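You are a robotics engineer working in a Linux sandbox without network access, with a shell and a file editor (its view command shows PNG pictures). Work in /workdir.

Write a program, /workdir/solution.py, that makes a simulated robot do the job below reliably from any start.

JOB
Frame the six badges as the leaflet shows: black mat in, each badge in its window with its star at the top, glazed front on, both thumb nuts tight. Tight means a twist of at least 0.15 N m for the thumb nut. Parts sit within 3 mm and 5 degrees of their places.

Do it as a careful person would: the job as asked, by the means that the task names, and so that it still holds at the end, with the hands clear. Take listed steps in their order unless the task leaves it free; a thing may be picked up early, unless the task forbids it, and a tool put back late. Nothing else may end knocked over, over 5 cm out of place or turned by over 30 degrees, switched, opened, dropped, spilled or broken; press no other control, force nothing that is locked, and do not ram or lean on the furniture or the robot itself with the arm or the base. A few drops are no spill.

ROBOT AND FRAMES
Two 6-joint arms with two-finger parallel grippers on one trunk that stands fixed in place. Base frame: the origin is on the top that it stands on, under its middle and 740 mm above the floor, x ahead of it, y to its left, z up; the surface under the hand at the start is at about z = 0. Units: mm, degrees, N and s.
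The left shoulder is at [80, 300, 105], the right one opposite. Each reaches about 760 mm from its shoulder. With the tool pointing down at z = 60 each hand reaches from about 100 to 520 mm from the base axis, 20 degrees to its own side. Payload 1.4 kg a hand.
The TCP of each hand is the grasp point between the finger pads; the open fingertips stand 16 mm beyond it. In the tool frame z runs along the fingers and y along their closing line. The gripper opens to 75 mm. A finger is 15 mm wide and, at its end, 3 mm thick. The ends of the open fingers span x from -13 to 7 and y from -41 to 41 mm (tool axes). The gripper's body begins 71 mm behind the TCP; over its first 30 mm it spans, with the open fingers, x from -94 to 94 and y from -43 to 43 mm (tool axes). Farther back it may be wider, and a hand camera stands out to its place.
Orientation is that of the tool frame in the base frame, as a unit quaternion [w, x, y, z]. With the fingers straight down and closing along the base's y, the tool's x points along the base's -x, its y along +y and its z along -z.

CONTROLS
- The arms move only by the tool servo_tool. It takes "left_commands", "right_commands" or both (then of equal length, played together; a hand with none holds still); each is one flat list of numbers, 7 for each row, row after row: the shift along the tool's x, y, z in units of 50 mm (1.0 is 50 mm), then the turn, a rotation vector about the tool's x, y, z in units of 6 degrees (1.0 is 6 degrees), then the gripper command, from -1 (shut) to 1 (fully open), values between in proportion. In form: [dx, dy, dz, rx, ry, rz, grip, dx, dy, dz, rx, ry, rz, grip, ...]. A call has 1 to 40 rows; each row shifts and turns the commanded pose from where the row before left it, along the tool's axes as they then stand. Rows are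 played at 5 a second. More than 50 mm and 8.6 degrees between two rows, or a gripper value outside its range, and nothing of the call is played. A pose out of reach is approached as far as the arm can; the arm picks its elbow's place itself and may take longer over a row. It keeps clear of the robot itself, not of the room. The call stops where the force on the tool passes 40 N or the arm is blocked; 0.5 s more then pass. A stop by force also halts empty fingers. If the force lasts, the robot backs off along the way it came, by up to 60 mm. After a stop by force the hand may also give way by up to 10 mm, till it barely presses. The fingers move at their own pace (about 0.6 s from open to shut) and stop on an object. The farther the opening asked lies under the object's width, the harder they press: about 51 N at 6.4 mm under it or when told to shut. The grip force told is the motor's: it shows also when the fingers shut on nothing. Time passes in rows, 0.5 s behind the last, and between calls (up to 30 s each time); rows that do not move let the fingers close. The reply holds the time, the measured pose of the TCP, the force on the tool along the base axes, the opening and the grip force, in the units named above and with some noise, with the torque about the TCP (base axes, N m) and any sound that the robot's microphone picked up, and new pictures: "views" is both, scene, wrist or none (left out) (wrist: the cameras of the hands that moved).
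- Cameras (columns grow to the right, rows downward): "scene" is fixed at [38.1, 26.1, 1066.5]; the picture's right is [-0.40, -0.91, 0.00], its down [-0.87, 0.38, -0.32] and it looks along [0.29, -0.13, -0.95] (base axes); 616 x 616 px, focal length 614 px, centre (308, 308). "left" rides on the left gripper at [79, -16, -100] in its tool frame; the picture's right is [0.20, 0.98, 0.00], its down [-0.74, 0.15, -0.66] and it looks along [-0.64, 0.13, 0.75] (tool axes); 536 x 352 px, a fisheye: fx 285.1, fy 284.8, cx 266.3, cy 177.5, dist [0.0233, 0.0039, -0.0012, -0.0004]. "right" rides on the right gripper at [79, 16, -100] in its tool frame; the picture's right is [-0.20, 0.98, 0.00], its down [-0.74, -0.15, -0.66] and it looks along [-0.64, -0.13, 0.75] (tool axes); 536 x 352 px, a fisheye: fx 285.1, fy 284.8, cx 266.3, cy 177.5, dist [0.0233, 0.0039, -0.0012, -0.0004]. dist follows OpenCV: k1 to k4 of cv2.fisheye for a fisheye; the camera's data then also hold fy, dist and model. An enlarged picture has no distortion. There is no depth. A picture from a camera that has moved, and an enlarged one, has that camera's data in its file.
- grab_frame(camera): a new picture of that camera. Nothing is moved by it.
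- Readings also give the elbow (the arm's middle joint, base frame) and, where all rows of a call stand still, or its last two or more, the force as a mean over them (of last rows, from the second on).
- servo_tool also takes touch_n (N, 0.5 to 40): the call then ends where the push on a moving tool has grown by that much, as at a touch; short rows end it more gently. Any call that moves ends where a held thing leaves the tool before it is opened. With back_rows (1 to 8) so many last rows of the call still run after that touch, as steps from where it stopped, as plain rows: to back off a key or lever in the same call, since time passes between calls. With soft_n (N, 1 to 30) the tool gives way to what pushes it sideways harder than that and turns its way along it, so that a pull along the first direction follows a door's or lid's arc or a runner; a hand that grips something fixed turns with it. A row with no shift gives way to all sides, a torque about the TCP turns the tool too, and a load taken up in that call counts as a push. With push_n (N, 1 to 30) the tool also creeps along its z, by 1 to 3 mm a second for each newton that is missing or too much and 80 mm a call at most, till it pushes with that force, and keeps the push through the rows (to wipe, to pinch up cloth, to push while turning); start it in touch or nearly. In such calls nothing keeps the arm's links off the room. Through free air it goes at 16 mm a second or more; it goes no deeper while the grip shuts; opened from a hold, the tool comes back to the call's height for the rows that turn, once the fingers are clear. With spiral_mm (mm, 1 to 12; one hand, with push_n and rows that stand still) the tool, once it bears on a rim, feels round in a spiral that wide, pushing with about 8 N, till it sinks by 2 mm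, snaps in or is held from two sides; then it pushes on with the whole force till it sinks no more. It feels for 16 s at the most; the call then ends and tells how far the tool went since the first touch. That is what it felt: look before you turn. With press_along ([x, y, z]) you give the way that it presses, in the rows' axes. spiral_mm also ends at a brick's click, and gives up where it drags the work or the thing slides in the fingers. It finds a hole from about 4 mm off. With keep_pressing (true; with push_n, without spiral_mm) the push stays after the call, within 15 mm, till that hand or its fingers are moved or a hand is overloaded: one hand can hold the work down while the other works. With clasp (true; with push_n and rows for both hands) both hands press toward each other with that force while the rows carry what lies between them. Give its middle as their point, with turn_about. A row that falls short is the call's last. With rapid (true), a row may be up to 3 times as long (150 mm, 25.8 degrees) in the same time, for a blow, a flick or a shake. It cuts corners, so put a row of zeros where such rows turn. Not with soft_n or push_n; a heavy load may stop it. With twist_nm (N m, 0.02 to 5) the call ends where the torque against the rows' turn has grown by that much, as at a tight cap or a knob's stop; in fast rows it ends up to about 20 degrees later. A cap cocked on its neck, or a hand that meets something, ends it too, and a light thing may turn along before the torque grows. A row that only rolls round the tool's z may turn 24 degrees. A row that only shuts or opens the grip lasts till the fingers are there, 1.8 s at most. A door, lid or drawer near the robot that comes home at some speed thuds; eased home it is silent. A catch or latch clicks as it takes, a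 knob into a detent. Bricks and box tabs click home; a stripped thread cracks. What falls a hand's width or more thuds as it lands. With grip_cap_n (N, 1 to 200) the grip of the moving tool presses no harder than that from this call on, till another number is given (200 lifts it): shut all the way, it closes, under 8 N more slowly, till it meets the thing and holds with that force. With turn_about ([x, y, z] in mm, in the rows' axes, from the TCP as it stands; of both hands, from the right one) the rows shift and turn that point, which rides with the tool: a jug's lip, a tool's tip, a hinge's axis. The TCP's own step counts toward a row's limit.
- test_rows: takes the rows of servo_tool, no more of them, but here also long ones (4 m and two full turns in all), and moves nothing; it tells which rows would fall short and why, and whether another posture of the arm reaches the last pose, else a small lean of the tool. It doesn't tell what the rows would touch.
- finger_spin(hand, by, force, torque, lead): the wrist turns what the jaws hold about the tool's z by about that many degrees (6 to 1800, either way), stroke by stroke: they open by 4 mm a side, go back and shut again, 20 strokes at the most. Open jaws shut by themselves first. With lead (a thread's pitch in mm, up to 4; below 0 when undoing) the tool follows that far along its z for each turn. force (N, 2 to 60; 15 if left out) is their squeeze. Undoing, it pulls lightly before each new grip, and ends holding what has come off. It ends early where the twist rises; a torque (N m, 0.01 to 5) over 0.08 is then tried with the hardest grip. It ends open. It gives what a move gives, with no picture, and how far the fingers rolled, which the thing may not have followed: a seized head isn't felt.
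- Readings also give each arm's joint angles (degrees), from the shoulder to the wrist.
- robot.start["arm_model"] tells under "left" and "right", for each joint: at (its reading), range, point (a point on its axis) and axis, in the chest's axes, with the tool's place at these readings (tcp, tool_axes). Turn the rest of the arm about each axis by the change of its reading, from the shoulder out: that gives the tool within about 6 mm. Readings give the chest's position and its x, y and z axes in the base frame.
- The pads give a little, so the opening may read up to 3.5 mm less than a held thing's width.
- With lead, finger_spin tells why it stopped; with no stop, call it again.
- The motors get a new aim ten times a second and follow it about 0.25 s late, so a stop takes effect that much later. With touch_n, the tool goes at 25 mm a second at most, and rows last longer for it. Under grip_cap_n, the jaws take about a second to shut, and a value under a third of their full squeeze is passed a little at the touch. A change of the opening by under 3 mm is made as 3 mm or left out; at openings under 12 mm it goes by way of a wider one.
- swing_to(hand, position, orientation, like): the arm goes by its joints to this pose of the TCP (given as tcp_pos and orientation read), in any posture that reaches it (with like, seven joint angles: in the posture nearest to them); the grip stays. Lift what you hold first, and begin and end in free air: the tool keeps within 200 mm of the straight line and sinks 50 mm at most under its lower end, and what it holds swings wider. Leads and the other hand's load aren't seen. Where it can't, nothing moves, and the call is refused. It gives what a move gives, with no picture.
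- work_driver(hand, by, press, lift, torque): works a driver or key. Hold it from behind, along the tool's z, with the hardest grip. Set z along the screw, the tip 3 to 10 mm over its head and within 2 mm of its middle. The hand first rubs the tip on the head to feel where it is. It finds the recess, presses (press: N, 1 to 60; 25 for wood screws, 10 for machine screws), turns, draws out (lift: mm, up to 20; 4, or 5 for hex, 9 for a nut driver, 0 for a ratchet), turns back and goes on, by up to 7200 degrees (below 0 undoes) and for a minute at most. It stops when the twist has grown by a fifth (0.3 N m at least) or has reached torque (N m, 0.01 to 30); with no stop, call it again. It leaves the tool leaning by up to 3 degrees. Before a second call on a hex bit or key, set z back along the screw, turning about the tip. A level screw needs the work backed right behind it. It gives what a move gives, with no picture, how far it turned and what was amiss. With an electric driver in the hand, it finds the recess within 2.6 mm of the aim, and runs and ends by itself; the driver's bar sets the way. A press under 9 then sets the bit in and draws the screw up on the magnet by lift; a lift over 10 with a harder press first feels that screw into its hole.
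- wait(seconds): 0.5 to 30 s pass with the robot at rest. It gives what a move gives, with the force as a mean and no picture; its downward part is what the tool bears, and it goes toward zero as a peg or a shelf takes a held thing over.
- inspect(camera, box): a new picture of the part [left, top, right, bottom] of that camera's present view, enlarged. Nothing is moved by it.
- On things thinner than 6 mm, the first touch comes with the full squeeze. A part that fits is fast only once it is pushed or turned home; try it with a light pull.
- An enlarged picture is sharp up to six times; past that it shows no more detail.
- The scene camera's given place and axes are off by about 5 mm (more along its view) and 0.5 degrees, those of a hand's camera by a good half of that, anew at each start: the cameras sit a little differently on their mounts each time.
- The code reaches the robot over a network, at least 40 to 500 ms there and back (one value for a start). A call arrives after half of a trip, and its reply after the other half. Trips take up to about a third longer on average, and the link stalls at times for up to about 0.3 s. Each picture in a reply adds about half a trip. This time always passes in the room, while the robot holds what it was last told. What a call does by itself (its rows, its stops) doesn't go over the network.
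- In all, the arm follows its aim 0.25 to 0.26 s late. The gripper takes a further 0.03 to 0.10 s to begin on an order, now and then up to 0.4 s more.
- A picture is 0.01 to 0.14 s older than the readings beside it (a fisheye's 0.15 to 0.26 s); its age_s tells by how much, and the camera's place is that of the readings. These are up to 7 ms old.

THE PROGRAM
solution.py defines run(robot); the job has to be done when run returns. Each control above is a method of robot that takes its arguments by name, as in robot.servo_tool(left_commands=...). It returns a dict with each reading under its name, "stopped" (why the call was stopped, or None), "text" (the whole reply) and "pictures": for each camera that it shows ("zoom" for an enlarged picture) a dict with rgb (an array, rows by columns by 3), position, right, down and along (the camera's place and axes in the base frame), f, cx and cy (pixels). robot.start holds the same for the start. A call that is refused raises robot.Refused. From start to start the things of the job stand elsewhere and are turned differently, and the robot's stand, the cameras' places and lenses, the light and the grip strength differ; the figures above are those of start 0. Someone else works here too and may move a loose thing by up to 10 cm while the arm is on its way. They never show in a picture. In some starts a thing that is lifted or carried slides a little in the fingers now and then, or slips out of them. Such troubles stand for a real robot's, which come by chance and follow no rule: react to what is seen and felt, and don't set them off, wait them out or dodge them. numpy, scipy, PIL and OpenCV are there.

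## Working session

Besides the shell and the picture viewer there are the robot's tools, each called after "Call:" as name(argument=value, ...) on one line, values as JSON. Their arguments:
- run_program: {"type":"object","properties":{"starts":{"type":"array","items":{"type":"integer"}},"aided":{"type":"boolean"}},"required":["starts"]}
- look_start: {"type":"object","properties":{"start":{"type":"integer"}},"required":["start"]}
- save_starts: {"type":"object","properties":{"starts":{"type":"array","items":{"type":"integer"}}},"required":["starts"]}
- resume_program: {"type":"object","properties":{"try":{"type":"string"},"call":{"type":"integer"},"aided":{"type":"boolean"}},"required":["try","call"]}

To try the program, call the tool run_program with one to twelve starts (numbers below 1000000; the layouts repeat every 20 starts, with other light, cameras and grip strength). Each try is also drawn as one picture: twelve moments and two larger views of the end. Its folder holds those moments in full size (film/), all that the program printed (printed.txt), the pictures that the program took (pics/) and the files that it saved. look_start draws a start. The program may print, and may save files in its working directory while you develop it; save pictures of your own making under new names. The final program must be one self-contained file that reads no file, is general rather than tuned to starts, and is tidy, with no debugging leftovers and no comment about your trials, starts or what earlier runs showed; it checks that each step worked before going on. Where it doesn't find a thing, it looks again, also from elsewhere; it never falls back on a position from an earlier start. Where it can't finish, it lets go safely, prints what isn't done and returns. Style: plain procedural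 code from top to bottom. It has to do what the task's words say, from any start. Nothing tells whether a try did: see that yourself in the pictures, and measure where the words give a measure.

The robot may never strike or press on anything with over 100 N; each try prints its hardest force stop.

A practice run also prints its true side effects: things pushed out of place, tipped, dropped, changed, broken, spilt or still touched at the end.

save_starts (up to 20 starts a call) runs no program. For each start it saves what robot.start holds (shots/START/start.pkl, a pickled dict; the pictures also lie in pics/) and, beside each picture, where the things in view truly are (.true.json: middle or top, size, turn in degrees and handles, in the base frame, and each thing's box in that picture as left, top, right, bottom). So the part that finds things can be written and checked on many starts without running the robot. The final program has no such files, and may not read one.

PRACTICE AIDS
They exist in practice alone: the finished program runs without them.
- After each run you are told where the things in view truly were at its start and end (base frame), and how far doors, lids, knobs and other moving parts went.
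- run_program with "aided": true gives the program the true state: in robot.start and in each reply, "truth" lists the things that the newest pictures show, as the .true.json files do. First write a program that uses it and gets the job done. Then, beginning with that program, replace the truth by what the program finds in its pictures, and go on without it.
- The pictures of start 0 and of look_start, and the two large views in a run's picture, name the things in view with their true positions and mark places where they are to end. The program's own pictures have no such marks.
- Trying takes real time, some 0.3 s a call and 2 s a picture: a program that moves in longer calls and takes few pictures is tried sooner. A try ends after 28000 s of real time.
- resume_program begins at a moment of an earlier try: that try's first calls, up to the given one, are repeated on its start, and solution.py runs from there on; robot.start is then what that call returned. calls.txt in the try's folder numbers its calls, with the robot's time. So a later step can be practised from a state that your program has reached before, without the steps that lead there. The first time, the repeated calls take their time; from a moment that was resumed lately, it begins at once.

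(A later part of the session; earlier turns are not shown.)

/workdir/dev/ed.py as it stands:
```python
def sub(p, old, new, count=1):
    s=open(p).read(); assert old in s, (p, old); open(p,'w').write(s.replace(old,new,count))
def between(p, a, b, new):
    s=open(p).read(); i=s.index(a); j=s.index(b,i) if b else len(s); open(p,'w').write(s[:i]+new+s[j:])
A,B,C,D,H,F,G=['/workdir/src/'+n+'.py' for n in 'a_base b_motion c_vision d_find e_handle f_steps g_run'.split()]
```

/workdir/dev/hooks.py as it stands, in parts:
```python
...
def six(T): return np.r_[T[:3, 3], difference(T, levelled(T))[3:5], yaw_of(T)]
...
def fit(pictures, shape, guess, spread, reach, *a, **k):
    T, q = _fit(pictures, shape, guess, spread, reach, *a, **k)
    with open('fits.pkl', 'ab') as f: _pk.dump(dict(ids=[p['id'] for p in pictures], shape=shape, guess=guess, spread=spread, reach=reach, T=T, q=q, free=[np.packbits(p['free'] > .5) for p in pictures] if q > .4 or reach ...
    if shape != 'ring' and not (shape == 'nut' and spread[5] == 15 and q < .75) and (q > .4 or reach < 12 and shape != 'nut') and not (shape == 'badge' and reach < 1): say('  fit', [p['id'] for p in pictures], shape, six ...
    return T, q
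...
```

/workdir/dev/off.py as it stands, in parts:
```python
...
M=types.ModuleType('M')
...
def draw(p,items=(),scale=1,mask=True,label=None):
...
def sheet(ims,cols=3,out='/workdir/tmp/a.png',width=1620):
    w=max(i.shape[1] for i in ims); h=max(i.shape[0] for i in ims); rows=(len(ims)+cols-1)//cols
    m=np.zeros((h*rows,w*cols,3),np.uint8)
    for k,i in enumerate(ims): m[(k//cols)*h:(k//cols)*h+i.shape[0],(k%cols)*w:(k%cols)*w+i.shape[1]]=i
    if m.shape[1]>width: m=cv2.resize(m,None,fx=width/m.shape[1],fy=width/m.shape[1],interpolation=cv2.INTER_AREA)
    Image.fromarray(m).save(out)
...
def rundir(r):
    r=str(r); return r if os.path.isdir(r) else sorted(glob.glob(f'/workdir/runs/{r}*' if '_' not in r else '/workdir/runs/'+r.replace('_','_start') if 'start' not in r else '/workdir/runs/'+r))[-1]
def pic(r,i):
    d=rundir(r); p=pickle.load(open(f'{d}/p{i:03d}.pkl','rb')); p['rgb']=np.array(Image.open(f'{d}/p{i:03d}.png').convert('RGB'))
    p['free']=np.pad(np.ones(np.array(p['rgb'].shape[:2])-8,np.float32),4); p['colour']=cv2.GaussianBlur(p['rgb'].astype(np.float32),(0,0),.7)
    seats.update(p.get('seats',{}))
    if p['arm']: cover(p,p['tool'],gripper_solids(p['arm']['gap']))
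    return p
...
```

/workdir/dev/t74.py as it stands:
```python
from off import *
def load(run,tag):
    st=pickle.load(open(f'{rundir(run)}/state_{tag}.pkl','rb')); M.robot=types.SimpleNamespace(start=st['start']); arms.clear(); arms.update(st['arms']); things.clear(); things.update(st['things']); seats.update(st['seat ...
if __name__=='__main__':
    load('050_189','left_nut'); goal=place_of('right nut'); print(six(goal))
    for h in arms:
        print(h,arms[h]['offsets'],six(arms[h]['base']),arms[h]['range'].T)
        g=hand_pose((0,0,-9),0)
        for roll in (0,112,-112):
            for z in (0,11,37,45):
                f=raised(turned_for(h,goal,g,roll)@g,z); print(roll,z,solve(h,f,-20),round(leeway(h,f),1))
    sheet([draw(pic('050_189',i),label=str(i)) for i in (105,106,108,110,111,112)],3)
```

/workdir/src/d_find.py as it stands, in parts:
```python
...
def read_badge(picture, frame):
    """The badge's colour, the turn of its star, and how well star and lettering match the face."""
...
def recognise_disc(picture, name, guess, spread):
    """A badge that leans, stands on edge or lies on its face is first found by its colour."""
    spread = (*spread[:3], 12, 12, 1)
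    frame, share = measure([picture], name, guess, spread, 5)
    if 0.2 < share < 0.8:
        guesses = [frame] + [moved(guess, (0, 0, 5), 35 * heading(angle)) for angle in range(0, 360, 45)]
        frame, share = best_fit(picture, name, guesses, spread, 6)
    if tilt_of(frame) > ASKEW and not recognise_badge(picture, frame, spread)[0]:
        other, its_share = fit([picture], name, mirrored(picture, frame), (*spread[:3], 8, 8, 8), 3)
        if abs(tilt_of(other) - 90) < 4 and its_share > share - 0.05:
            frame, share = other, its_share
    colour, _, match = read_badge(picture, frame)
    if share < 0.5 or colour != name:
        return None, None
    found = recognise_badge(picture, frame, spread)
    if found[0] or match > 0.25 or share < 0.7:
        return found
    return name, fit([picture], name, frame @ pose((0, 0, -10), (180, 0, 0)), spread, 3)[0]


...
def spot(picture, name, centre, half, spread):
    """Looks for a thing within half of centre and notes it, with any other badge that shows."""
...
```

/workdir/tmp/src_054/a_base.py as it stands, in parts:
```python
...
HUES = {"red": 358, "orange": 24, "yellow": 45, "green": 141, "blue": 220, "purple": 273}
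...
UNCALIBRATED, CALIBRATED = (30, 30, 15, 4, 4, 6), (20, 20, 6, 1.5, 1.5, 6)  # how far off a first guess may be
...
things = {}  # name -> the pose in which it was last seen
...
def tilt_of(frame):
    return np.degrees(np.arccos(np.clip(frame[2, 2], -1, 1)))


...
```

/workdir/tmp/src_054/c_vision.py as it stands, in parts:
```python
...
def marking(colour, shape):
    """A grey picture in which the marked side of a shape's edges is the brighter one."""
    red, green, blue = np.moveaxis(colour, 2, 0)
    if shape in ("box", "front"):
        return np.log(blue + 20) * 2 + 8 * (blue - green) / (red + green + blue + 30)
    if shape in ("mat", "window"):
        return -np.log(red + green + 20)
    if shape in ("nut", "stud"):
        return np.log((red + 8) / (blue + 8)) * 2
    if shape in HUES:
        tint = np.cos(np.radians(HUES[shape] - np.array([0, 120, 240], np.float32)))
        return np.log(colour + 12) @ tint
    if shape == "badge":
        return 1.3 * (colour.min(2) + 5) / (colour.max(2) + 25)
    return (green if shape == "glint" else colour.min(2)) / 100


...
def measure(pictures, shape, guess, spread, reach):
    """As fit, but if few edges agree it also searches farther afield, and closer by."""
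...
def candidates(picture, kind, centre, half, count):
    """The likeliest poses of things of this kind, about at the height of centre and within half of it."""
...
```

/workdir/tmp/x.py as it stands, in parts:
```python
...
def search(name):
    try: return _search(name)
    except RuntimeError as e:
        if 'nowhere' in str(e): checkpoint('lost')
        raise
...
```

View /workdir/tmp/a.png

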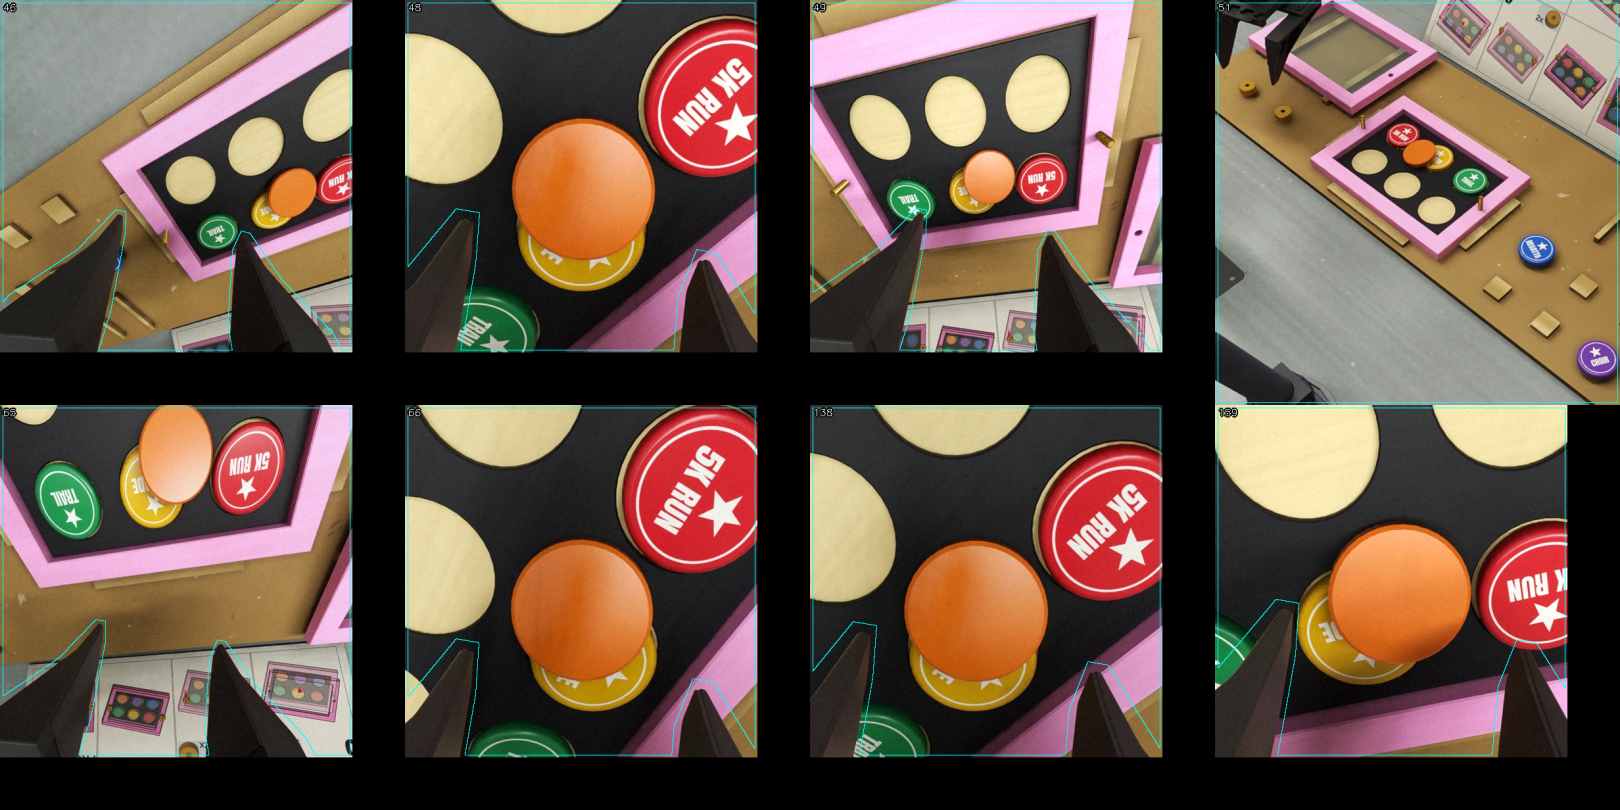

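```bash
cd /workdir; cat > dev/t90.py <<'E'
from t74 import *
import re
from multiprocessing import Pool
jobs=[]
for d in sorted(glob.glob('/workdir/runs/*/log.txt')):
    if '052_' in d or '054_start223' in d: continue
    for l in open(d):
        m=re.search(r'spot (\d+) (red|green|blue|yellow|orange|purple) True \[([^\]]*)\]',l)
        if m:
            v=np.array(m.group(3).split(),float)
            if np.hypot(v[3],v[4])>15 and v[0]>60 and os.path.exists(d[:-7]+f'p{int(m.group(1)):03d}.pkl'): jobs.append((d[:-8],int(m.group(1)),m.group(2),v))
for i in (46,48,49,52,54,65,66,67,70,84,102,138,139,157,159): jobs.append(('/workdir/runs/054_start223',i,'orange',np.array([360,177,22,166,0,0.])))
_mk=M.marking
def go(j):
    d,i,n,v=j; p=pic(d,i); out=[]
    for k in (0,0.6,1.2):
        def marking(colour,shape):
            if shape in HUES:
                a=np.radians(HUES[shape]-np.array([0,120,240],np.float32)); L=np.log(colour+12)
                return L@np.cos(a)-k*np.abs(L@np.sin(a))
            return _mk(colour,shape)
        M.marking=marking
        things.clear(); things['box']=p['things']['box']
        ok=spot(p,n,np.r_[v[:2],22],25,CALIBRATED)
        out.append((round(tilt_of(things[n])),round(fit([p],n,things[n],(4,4,3,3,3,3),1)[1],2)) if ok else None)
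    return (d[14:],i,n,round(np.hypot(v[3],v[4])),out)
with Pool(2) as P: R=P.map(go,jobs)
for r in R:
    o=r[4]
    if '223' in r[0] or any(x is None for x in o) or np.ptp([x[0] for x in o])>10: print(r[:4],[x and (x[0],float(x[1])) for x in o])
print(len(R),[sum(r[4][k] is not None for r in R) for k in range(3)],[np.mean([r[4][k][1] for r in R if all(r[4])]).round(3) for k in range(3)])
E
cd dev; time python3 t90.py
```

```text
('050_start205', 53, 'purple', 169) [(168, 0.83), (6, 0.93), (6, 0.93)]
('051_start213', 42, 'red', 152) [None, None, None]
('054_start222', 34, 'green', 142) [None, None, None]
('054_start223', 46, 'orange', 166) [(166, 0.8), (167, 0.9), (166, 0.88)]
('054_start223', 48, 'orange', 166) [None, None, (172, 0.98)]
('054_start223', 49, 'orange', 166) [None, None, (171, 0.82)]
('054_start223', 52, 'orange', 166) [None, None, None]
('054_start223', 54, 'orange', 166) [None, None, None]
('054_start223', 65, 'orange', 166) [(165, 0.85), (167, 0.91), (167, 0.91)]
('054_start223', 66, 'orange', 166) [None, None, None]
('054_start223', 67, 'orange', 166) [None, None, (173, 0.92)]
('054_start223', 70, 'orange', 166) [None, None, None]
('054_start223', 84, 'orange', 166) [None, None, None]
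('054_start223', 102, 'orange', 166) [None, None, (172, 0.92)]
('054_start223', 138, 'orange', 166) [(130, 0.72), (172, 0.95), (172, 0.95)]
('054_start223', 139, 'orange', 166) [(164, 0.76), (166, 0.76), (166, 0.86)]
('054_start223', 157, 'orange', 166) [(172, 0.71), (171, 0.82), (170, 0.92)]
('054_start223', 159, 'orange', 166) [(170, 0.83), (169, 0.88), (169, 0.9)]
86 [75, 75, 79] [np.float64(0.875), np.float64(0.885), np.float64(0.884)]
real	1m2.497s
user	1m53.441s
sys	0m5.684s
```

```bash
cd /workdir; python3 - <<'E'
import sys; sys.path.insert(0,'dev')
from ed import *
sub(C,'''        tint = np.cos(np.radians(HUES[shape] - np.array([0, 120, 240], np.float32)))
        return np.log(colour + 12) @ tint
''','''        turn, level = np.radians(HUES[shape] - np.array([0, 120, 240], np.float32)), np.log(colour + 12)
        return level @ np.cos(turn) - 1.2 * np.abs(level @ np.sin(turn))
''')
E
cat > dev/t82.py <<'E'
from t74 import *
ims=[]
for r,i,n,c in (('050_205',53,'purple',None),('054_222',34,'green',None),('054_223',52,'orange',(360,177,22)),('054_223',66,'orange',(360,177,22))):
    p=pic(r,i); things.clear(); things['box']=p['things']['box']
    if c is None:
        import re
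        l=[l for l in open(rundir(r)+'/log.txt') if f'spot {i} ' in l][0]; print(l); c=np.array(re.search(r'True \[([^\]]*)',l).group(1).split(),float)[:3]; c[2]=22
    it=[]
    for g in candidates(p,n,np.array(c,float),25,2):
        f,s=measure([p],n,g,(20,20,6,12,12,1),5); print(i,six(g),six(f),s,read_badge(p,f)); it.append((n,f,(0,0,255)))
    ok=spot(p,n,np.array(c,float),25,CALIBRATED); print(ok,six(things[n]) if ok else '')
    ims.append(draw(p,it+([(n,things[n])] if ok else []),label=str(i)))
sheet(ims,4)
E
cd dev; python3 t82.py
```

```text
[201  504s]   spot 53 purple True [ 268.66 -203.91   18.75  168.54   -0.47   -0.13]

53 [ 268.16 -207.41   22.      0.      0.      0.  ] [ 269.6  -212.39   22.79   -2.08    0.3    -0.  ] 0.75 ('purple', np.int64(189), np.float64(0.24079414966978552))
True [ 268.9  -201.86   30.23   -5.4    -2.1    56.02]
[117  262s]   spot 34 green True [ 460.2   179.42    8.8  -141.73    0.57   -0.43]

34 [456.7  178.92  22.     0.     0.     0.  ] [462.52 172.05  13.61  37.9    0.34   0.07] 0.8444444444444444 ('green', np.int64(246), np.float64(0.04663864135901974))
False 
52 [370. 166.  22.   0.   0.   0.] [368.29 161.06  24.85  -6.47  -3.67   0.21] 0.6 ('yellow', np.int64(357), np.float64(0.3479915929145724))
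False 
66 [361.  173.5  22.    0.    0.    0. ] [359.92 176.52  30.43  -5.82  -6.97   0.36] 0.9444444444444444 ('orange', np.int64(186), np.float64(0.33186520331948266))
False 
```

View /workdir/tmp/a.png

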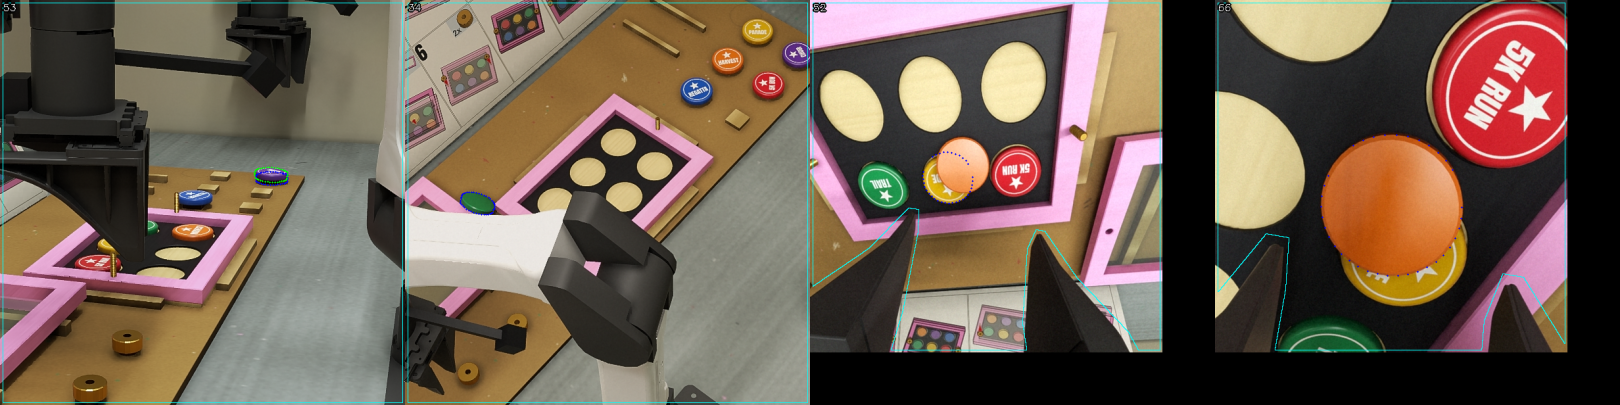

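```bash
cd /workdir; python3 - <<'E'
import sys; sys.path.insert(0,'dev')
from ed import *
sub(D,'if found[0] or match > 0.25 or share < 0.7:','if found[0] or match > max(0.25, share - 0.5) or share < 0.7:')
E
grep -E "TRUTH green|green True" runs/054_start222/log.txt | head -8 | cut -c1-120; cat > dev/t82.py <<'E'
from t74 import *
p=pic('054_222',34); things['box']=p['things']['box']; print(six(things['box']))
print(spot(p,'green',np.array([things['box'][0,3],things['box'][1,3],22.]),230,[40,40,10,1,1,6]), six(things.get('green',np.eye(4))))
E
cd dev; python3 t82.py; sed -i 's/for k in (0,0.6,1.2):/for k in (1.2,):/; s/range(3)/range(1)/g' t90.py; python3 t90.py | tail -18; cd ..;  sed -n '/DROP purple/,/STEP purple/p' runs/054_start222/log.txt | grep -vE '  fit | gap | sink |  settle |> lower|> look_again' | cut -c1-130 | head -24;  sed -n 495,505p runs/054_start221/log.txt | cut -c1-170
```

```text
[ 93  214s]   spot 28 green True [ 281.71 -138.94   24.12   -0.12   -0.     21.68]
[ 96  220s]   spot 29 green True [ 258.46 -138.16   21.17   -0.05    0.19   17.47]
[ 99  225s]   spot 30 green True [ 259.92 -138.52   19.78   -0.58    0.12   17.31]
[117  262s]   spot 34 green True [ 460.2   179.42    8.8  -141.73    0.57   -0.43]
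[120  272s]   spot 35 green True [ 447.19  177.64   15.19 -142.65    0.68   -0.75]
[121  272s] TRUTH green souvenir badge [445.0, 186.0, 25.0] yaw -127.0 tilt 141
[136  318s]   spot 39 green True [   4.9     6.39  -11.09   -5.41   -0.16 -152.56]
[140  327s]   spot 40 green True [   0.01   -0.85    1.75   -5.69    0.45 -152.64]
[340.95  53.77  27.74   0.39   0.09  -2.93]
True [ 472.02  166.06   -3.01   91.04   -0.71 -151.33]
('051_start213', 42, 'red', 152) [None]
('054_start223', 46, 'orange', 166) [(166, 0.88)]
('054_start223', 48, 'orange', 166) [(172, 0.98)]
('054_start223', 49, 'orange', 166) [(171, 0.82)]
('054_start223', 52, 'orange', 166) [None]
('054_start223', 54, 'orange', 166) [None]
('054_start223', 65, 'orange', 166) [(167, 0.91)]
('054_start223', 66, 'orange', 166) [(172, 0.92)]
('054_start223', 67, 'orange', 166) [(173, 0.92)]
('054_start223', 70, 'orange', 166) [None]
('054_start223', 84, 'orange', 166) [(171, 0.98)]
('054_start223', 102, 'orange', 166) [(172, 0.92)]
('054_start223', 138, 'orange', 166) [(172, 0.95)]
('054_start223', 139, 'orange', 166) [(166, 0.86)]
('054_start223', 157, 'orange', 166) [(170, 0.92)]
('054_start223', 159, 'orange', 166) [(169, 0.9)]
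86 [82] [np.float64(0.886)]
[301  686s] DROP purple share 0.25 tilt 48 at [ 254.05 -199.09   85.64]
[301  686s] XX put_badge induced drop
[301  686s] == checkpoint mishap4 real 730
[304  691s] > search purple
[307  696s]   spot 73 purple True [ 307.64 -170.85   -2.48  173.19   -0.47   -0.27]
[308  696s] TRUTH purple souvenir badge [322.0, -163.0, 13.0] yaw -6.0 tilt 180
[308  696s] > find_box_again False
[311  705s]   LAG left 14 [-1.78  0.47 -1.19  0.85  0.75 -0.36] at [43.99 31.28 66.08 80.06 90.65 -0.85]
[312  705s]   spot 74 box True [338.11  51.27  26.46   0.05   0.5   -3.34]
[312  705s] > put_badge purple
[312  705s] > set_upright purple
[312  705s] > pick_up right purple [ -0.85   1.43 -16.64   6.69   4.   150.98]
[316  716s]   spot 75 purple True [ 305.42 -171.49    3.36  176.68   -0.27   -0.18]
[322  729s] !! servo_tool {'grip_cap_n': 25} | stopped in row 1 (right hand): the held thing left the tool; the commanded pose is 
[322  729s] XX pick_up the fingers missed the purple
[322  729s] == checkpoint mishap5 real 780
[325  735s] > search purple
[328  738s]   spot 77 purple True [ 313.76 -178.26   -0.51  172.35    0.51    0.13]
[328  738s] > find_box_again False
[331  747s]   spot 78 box True [338.18  51.44  26.45   0.09   0.37  -3.28]
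[331  747s] > put_badge purple
[331  747s] > set_upright purple
[331  747s] > pick_up right purple [  -0.29    1.63  -16.64    7.63    1.34 -110.14]
[335  759s]   spot 79 purple True [ 310.05 -175.83    1.96 -173.46   -0.07    0.05]
[387  778s]   fit [101] nut [242.63 286.19  22.53   0.22   0.02   0.08] d [-1.18 -0.29 -0.61 -0.02 -0.03  0.19] q 0.96
[388  781s]   settle left [ 242.63  286.17   43.58 -179.78   -0.26 -179.92] 1.0 2 -> [-0.67  0.67  0.04  0.29 -0.1   0.07]
[389  781s]   fit [102] nut [242.5  286.22  22.66   0.27  -0.04   0.25] d [-0.13  0.03  0.12  0.06 -0.05  0.17] q 0.94
[390  783s]   sink left 43.5->29.7 err [-0.28  0.36 -0.1  -0.01  0.11  0.  ] F [-1.  -0.1  2. ]
[391  785s]   gap left 0 -> 22.8 26.8
[392  787s]   sink left 28.8->43.7 err [ 0.   -0.67  0.36  0.16  0.23  0.11] F [ 0.6  0.8 -3.7]
[393  789s] !! servo_tool {} | left hand out of reach, approached as far as the arm can: row 8 (row 8: the arm would meet the robot's body; short by 4.0 mm and 3.0 degree
[393  789s]   LAG left 47 [ 14.12 -34.84  18.83 -17.47  -0.88  -2.71] at [  9.45 -37.31 135.89  54.43  92.06   0.59]
[393  789s] > unwind left
[394  790s] XX start_nut the left hand did not arrive
[394  790s] == checkpoint mishap6 real 893
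```

```bash
cd /workdir; python3 - <<'E'
import sys; sys.path.insert(0,'dev')
from ed import *
sub(D,'if abs(tilt_of(other) - 90) < 4 and its_share > share - 0.05:','if abs(tilt_of(other) - 90) < 4 and other[2, 3] > 15 and its_share > share - 0.05:')
E
sed -n 488,530p runs/054_start221/log.txt | grep -v " fit " | cut -c1-420; grep -n "not on its stud" -B3 runs/054_start214/printed.txt | head -3; grep -h "did not arrive" runs/0{48,50,51}_start*/printed.txt | wc -l
```

```text
[382  770s]   spot 99 nut True [247.1  286.43  17.96  -0.36   1.24  -0.11]
[382  770s]   choose_grasp nut [288.62  93.38  55.21  -0.08   0.04  -2.5 ] 112.0 -> left [ -0.   0.   7. 180.  -0. 180.]
[382  770s] > pick_up left nut [ -0.   0.   7. 180.  -0. 180.]
[383  772s]   gap left 40 -> 39.9 0.0
[385  774s]   spot 100 nut True [243.81 286.48  23.14   0.24   0.04  -0.11]
[386  778s]   settle left [ 243.82  286.45   44.19 -179.76    0.35  179.89] 1.0 2 -> [-0.55 -0.83  0.77 -0.6   0.88 -0.18]
[388  781s]   settle left [ 242.63  286.17   43.58 -179.78   -0.26 -179.92] 1.0 2 -> [-0.67  0.67  0.04  0.29 -0.1   0.07]
[390  783s]   sink left 43.5->29.7 err [-0.28  0.36 -0.1  -0.01  0.11  0.  ] F [-1.  -0.1  2. ]
[391  785s]   gap left 0 -> 22.8 26.8
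[392  787s]   sink left 28.8->43.7 err [ 0.   -0.67  0.36  0.16  0.23  0.11] F [ 0.6  0.8 -3.7]
[393  789s] !! servo_tool {} | left hand out of reach, approached as far as the arm can: row 8 (row 8: the arm would meet the robot's body; short by 4.0 mm and 3.0 degrees) gaps 22.8 8.0
[393  789s]   LAG left 47 [ 14.12 -34.84  18.83 -17.47  -0.88  -2.71] at [  9.45 -37.31 135.89  54.43  92.06   0.59]
[393  789s] > unwind left
[394  790s] XX start_nut the left hand did not arrive
[394  790s] == checkpoint mishap6 real 893
[395  792s] > set_down left [242.5  286.22  22.66   0.27  -0.04   0.25]
[398  800s]   settle left [ 242.71  286.21   40.8  -179.83   -0.73 -179.77] 2.0 3 12 -> [-0.47 -1.22 -0.13 -0.34  0.01 -0.1 ]
[398  800s] > lower left [242.5  286.22  22.66   0.27  -0.04   0.25]
[399  801s]   sink left 40.9->29.8 err [ 0.38 -0.86  0.7   0.03  0.12 -0.11] F [-1.   1.   1.9]
[400  802s]   sink left 30.5->28.0 err [-0.08 -0.08  0.64  0.    0.   -0.  ] F [0.1 1.6 5.2]
[401  804s]   sink left 28.6->26.1 err [-0.11  0.    2.3   0.    0.    0.  ] F [0.8 0.4 8.8]
[402  805s]   gap left 29 -> 29.0 0.1
[403  807s]   sink left 24.6->46.6 err [ 1.54 -0.33  0.67  0.   -0.23 -0.  ] F [ 0.5  1.  -2.9]
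[403  807s] > find_box_again True
[404  808s]   gap left 75 -> 74.5 0.0
[406  812s]   spot 103 front True [282.58 -11.06  40.66  -0.06   0.49  -2.93]
[407  816s]   gap left 44 -> 44.1 0.0
[410  823s] > start_nut left nut
[410  823s]   choose_grasp nut [288.49  93.85  55.26  -0.04   0.05  -2.6 ] 112.0 -> left [ -0.     0.     7.   155.88 -90.   150.  ]
[410  823s] > pick_up left nut [ -0.     0.     7.   155.88 -90.   150.  ]
[411  825s]   gap left 40 -> 39.9 0.0
[413  830s]   spot 106 nut True [244.45 289.55  23.28   0.18  -0.15  -0.25]
[415  836s]   settle left [ 244.43  289.53   44.33 -156.05   89.25  150.23] 1.0 2 -> [-0.32  0.08  0.07  0.02  0.14  0.18]
[417  839s]   settle left [ 243.41  287.87   43.4  -155.82   89.52  150.12] 1.0 2 -> [ 0.01 -0.19 -1.2   0.08 -0.12 -0.41]
[419  842s]   sink left 44.6->29.7 err [ 0.   -0.43 -0.66  0.02  0.   -0.  ] F [-0.4  2.   1.8]
5-Trouble: induced drop.
6-Trouble: induced drop.
7-Trouble: induced drop.
8
```

```bash
cd /workdir; for r in 051_start209 051_start210; do echo == $r; grep -n "not on its stud" runs/$r/log.txt | head -1; n=$(grep -n "not on its stud" runs/$r/log.txt | head -1 | cut -d: -f1); sed -n "$((n-22)),$((n+14))p" runs/$r/log.txt | grep -E "watch_nut|find_stud|gap|spot|nut \[|stroke|XX|TRUTH" | cut -c1-150; done; for r in 054_start214 054_start221; do echo == $r; n=$(grep -n "checkpoint mishap" runs/$r/log.txt | tail -2 | head -1 | cut -d: -f1);  sed -n "$((n-16)),$((n+14))p" runs/$r/log.txt | grep -E "gap|spot|nut \[|stroke|XX|TRUTH|stud|checkp" | cut -c1-150; done
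```

```text
== 051_start209
422:[365  728s] XX put_nut the left nut is not on its stud
[342  689s]   fit [95] nut [348.84 220.18  93.65  -0.98   0.45  75.55] d [ 0.14 -0.35  0.11 -1.25 -0.04  0.01] q 0.92
[342  689s]   fit [95] nut [348.75 220.29  93.39   0.14   0.46  75.54] d [-0.09  0.11 -0.26 -0.13 -0.02  0.  ] q 0.92
[342  689s]   find_stud [-0.19 -0.9  -0.  ]
[350  705s]   fit [97] nut [349.37 216.65  69.65  -3.55  -1.21  75.36] d [ 0.11 -0.11  0.59 -3.55 -1.73  0.06] q 0.92
[350  705s]   fit [97] nut [349.21 216.88  68.8   -0.04   0.5   75.38] d [-0.16  0.23 -0.85 -0.05 -0.02  0.  ] q 0.88
[350  705s]   watch_nut [ 0.21 -1.32 12.79] F [-0.4  0.4  1.7]
[358  720s]   fit [99] nut [348.45 217.61  67.42  -3.66  -1.22  75.07] d [ 0.08 -0.12  0.73 -3.81 -2.16  0.03] q 0.90
[358  720s]   fit [99] nut [348.41 217.73  66.67   0.12   0.95  75.12] d [-0.05  0.12 -0.75 -0.03  0.    0.  ] q 0.90
[358  720s]   watch_nut [-0.67 -0.49 10.62] F [-0.5  0.8  1.8]
[359  722s]   gap left 26.0 -> 25.9 0.1
[360  724s]   gap left 30.9 -> 31.1 0.1
[362  727s]   gap left 44 -> 44.0 0.1
[365  728s] XX put_nut the left nut is not on its stud
[367  732s]   gap left 75 -> 74.7 0.2
[369  739s]   spot 102 front True [347.45 114.52  42.27   0.14   0.18  -0.38]
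[370  743s]   gap left 44 -> 44.8 0.0
[373  750s]   choose_grasp nut [348.88 219.29  56.01   0.42  -0.07   0.34] 112.0 -> left [  -0.      0.      7.     46.59 -173.87  105.  ]
[373  750s] > pick_up left nut [  -0.      0.      7.     46.59 -173.87  105.  ]
[374  752s]   gap left 40 -> 40.0 0.0
[376  757s]   fit [105] nut [364.85 191.93  40.5    0.39  -0.63   0.09] d [-3.92 -1.04 10.5   0.39 -0.63  0.09] q 0.73
[376  757s]   fit [105] nut [ 364.06  192.15   31.77 -178.47    3.67   -1.15] d [-0.9   0.15  1.27  1.03  4.82 -1.27] q 0.86
== 051_start210
445:[391  738s] XX put_nut the left nut is not on its stud
[365  697s]   fit [104] nut [348.89 128.02  66.84  -0.09   0.48  78.78] d [-0.05  0.01 -0.09 -0.01  0.02  0.  ] q 0.87
[365  697s]   watch_nut [ 0.08  1.86 11.78] F [1.7 1.  1.5]
[373  712s]   fit [106] nut [348.43 126.52  67.31  -2.8    1.66  78.84] d [ 0.04 -0.26  0.74 -2.87  1.02  0.04] q 0.89
[373  712s]   fit [106] nut [348.37 126.68  66.72   0.05   0.65  78.78] d [-0.06  0.16 -0.6  -0.02  0.02  0.  ] q 0.89
[373  712s]   watch_nut [-0.28  0.48 11.48] F [0.9 0.7 1.9]
[376  715s]   fit [108] nut [347.97 127.66  67.65  -1.06   1.39  78.94] d [ 0.09 -0.03  0.13 -0.67  1.11 -0.01] q 0.91
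[376  715s]   fit [108] nut [347.9  127.72  67.45  -0.39   0.3   78.93] d [-0.07  0.06 -0.19 -0.    0.02 -0.  ] q 0.87
[376  715s]   watch_nut [-0.89  1.68 12.76] F [0.1 0.8 1.6]
[384  731s]   fit [110] nut [348.52 127.36  66.74  -2.36   2.23  78.75] d [ 0.08 -0.19  0.6  -2.35  1.48  0.03] q 0.93
[384  731s]   fit [110] nut [348.41 127.52  66.19  -0.02   0.77  78.7 ] d [-0.1   0.16 -0.55 -0.    0.02  0.  ] q 0.91
[384  731s]   watch_nut [-0.2   1.57 11.19] F [0.  1.2 2.1]
[385  732s]   gap left 26.1 -> 25.9 0.1
[386  734s]   gap left 30.9 -> 31.0 0.1
[388  736s]   gap left 44 -> 44.0 0.1
[391  738s] XX put_nut the left nut is not on its stud
[393  741s]   gap left 75 -> 75.0 0.1
[395  746s]   spot 113 front True [345.68  25.3   42.03   0.32   0.04  -2.77]
[396  749s]   gap left 44 -> 45.0 0.1
[399  756s]   choose_grasp nut [350.47 130.11  55.37   0.14   0.26  -2.12] 112.0 -> left [  0.     0.     7.    46.59 173.87  75.  ]
[399  756s] > pick_up left nut [  0.     0.     7.    46.59 173.87  75.  ]
[400  758s]   gap left 40 -> 40.0 0.1
== 054_start214
[542 1136s]   fit [135] nut [344.63 -51.9   90.35  -1.41  -2.87  83.12] d [ 0.27 -0.36  0.05 -1.26 -2.82 -0.01] q 0.90
[542 1136s]   fit [135] nut [344.65 -51.87  89.96  -0.13  -0.07  83.16] d [ 0.02  0.03 -0.39  0.01 -0.02  0.  ] q 0.88
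[542 1136s]   fit [135] stud [344.57 -52.77  46.94  -0.38  -0.14   3.78] d [-1.13 -1.74 -0.    0.    0.    0.  ] q 1.00
[548 1148s]   fit [137] nut [344.7  -52.67  65.88  -1.83  -4.38  83.1 ] d [ 0.04 -0.06  0.68 -1.84 -3.81 -0.02] q 0.90
[548 1148s]   fit [137] nut [344.72 -52.63  65.31   0.02  -0.6   83.16] d [ 0.02  0.04 -0.57  0.01 -0.03  0.  ] q 0.92
[556 1164s]   fit [139] nut [343.76 -52.95  64.96  -1.87  -4.39  82.96] d [-0.06 -0.04  0.54 -1.91 -3.9  -0.02] q 0.86
[556 1164s]   fit [139] nut [343.85 -52.96  64.48   0.08  -0.52  83.02] d [ 0.09 -0.01 -0.48  0.03 -0.03  0.  ] q 0.92
[557 1166s]   gap right 25.5 -> 25.5 0.1
[558 1167s]   gap right 30.5 -> 30.3 0.1
[560 1170s]   gap right 44 -> 44.5 0.1
[563 1172s] == checkpoint mishap8 real 1276
[567 1186s]   spot 142 front True [338.69  54.44  41.49  -0.01   0.22   3.12]
[571 1198s]   choose_grasp nut [343.89 -51.93  53.12  -0.44  -0.06   3.6 ] 112.0 -> right [  -0.     -0.      7.    173.87   46.59 -165.  ]
[571 1198s] > pick_up right nut [  -0.     -0.      7.    173.87   46.59 -165.  ]
[572 1200s]   gap right 40 -> 40.5 0.1
== 054_start221
[634 1301s]   fit [161] nut [ 282.21 -117.09   66.45   -0.33   -0.41   17.72] d [ 0.09  0.01 -0.41  0.02 -0.05  0.  ] q 0.80
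[642 1317s]   fit [163] nut [ 282.88 -116.27   69.63   -1.48   -3.49   17.67] d [-0.07 -0.01  0.37 -1.33 -2.8  -0.01] q 0.92
[642 1317s]   fit [163] nut [ 283.06 -116.43   69.47   -0.12   -0.72   17.61] d [ 0.19 -0.15 -0.16  0.03 -0.03  0.  ] q 0.88
[648 1327s]   fit [165] nut [ 280.59 -116.4    66.67   -1.84   -3.25   17.89] d [-0.28  0.21 -0.   -1.55 -2.8   0.  ] q 0.92
[648 1327s]   fit [165] nut [ 280.72 -116.42   66.35   -0.27   -0.48   17.84] d [ 0.12 -0.02 -0.32  0.02 -0.03  0.  ] q 0.80
[648 1327s]   fit [165] nut [ 280.69 -116.4    66.31   -0.22   -0.59   17.84] d [ 0.1   0.   -0.35  0.08 -0.13  0.  ] q 0.80
[648 1327s]   fit [165] nut [ 280.72 -116.42   66.35   -0.27   -0.48   17.84] d [ 0.13 -0.02 -0.31  0.02 -0.03  0.  ] q 0.80
[649 1330s]   gap right 25.1 -> 27.6 0.0
[650 1331s]   gap right 32.6 -> 32.5 0.2
[652 1334s]   gap right 44 -> 43.8 0.0
[655 1335s] == checkpoint mishap10 real 1433
[659 1349s]   spot 168 front True [281.97 -11.64  40.59  -0.2    0.37  -3.31]
[663 1362s]   choose_grasp nut [ 280.1  -115.95   55.     -0.35    0.08   -2.93] 112.0 -> left [  0.   0.   7. 180.   0.   0.]
[663 1362s] > pick_up left nut [  0.   0.   7. 180.   0.   0.]
[664 1366s]   gap left 40 -> 39.9 0.0
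```

```bash
cd /workdir; ls; ls src dev | head -150; cat dev/build.sh; wc -l src/*.py
```

```text
__pycache__
dev
pics
runs
shots
solution.py
src
start0
tmp
dev:
build.sh
c1.py
c2.py
c3.py
e2.py
e3.py
e4.py
e5.py
e6.py
ed.py
f1.py
g1.py
g2.py
geo.py
hooks.py
k1.py
k2.py
kin.py
lg.sh
lib0.py
lint.py
mont.py
off.py
p4.py
p5.py
show.py
t1.py
t10.py
t11.py
t12.py
t13.py
t14.py
t15.py
t16.py
t17.py
t18.py
t19.py
t2.py
t20.py
t21.py
t22.py
t23.py
t24.py
t25.py
t26.py
t27.py
t28.py
t29.py
t3.py
t30.py
t31.py
t32.py
t33.py
t34.py
t35.py
t36.py
t37.py
t38.py
t39.py
t4.py
t40.py
t41.py
t42.py
t43.py
t44.py
t45.py
t46.py
t47.py
t48.py
t49.py
t5.py
t50.py
t51.py
t52.py
t53.py
t54.py
t55.py
t56.py
t57.py
t58.py
t59.py
t6.py
t60.py
t61.py
t62.py
t63.py
t64.py
t65.py
t66.py
t67.py
t68.py
t69.py
t7.py
t74.py
t75.py
t76.py
t77.py
t78.py
t8.py
t80.py
t81.py
t82.py
t83.py
t84.py
t85.py
t86.py
t87.py
t88.py
t89.py
t9.py
t90.py
x1.py
x10.py
x11.py
x12.py
x13.py
x14.py
x2.py
x3.py
x4.py
x5.py
x6.py
x7.py
x8.py
x9.py

src:
a_base.py
b_motion.py
c_vision.py
d_find.py
e_handle.py
f_steps.py
g_run.py
#!/bin/bash
# build.sh [experiment.py]: program parts + hooks + experiment -> solution.py
cd /workdir; cat src/[a-z]_*.py dev/hooks.py $1 > solution.py; python3 -m py_compile solution.py && wc -l solution.py
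  217 src/a_base.py
  159 src/b_motion.py
  360 src/c_vision.py
  293 src/d_find.py
  338 src/e_handle.py
  246 src/f_steps.py
   63 src/g_run.py
 1676 total
```

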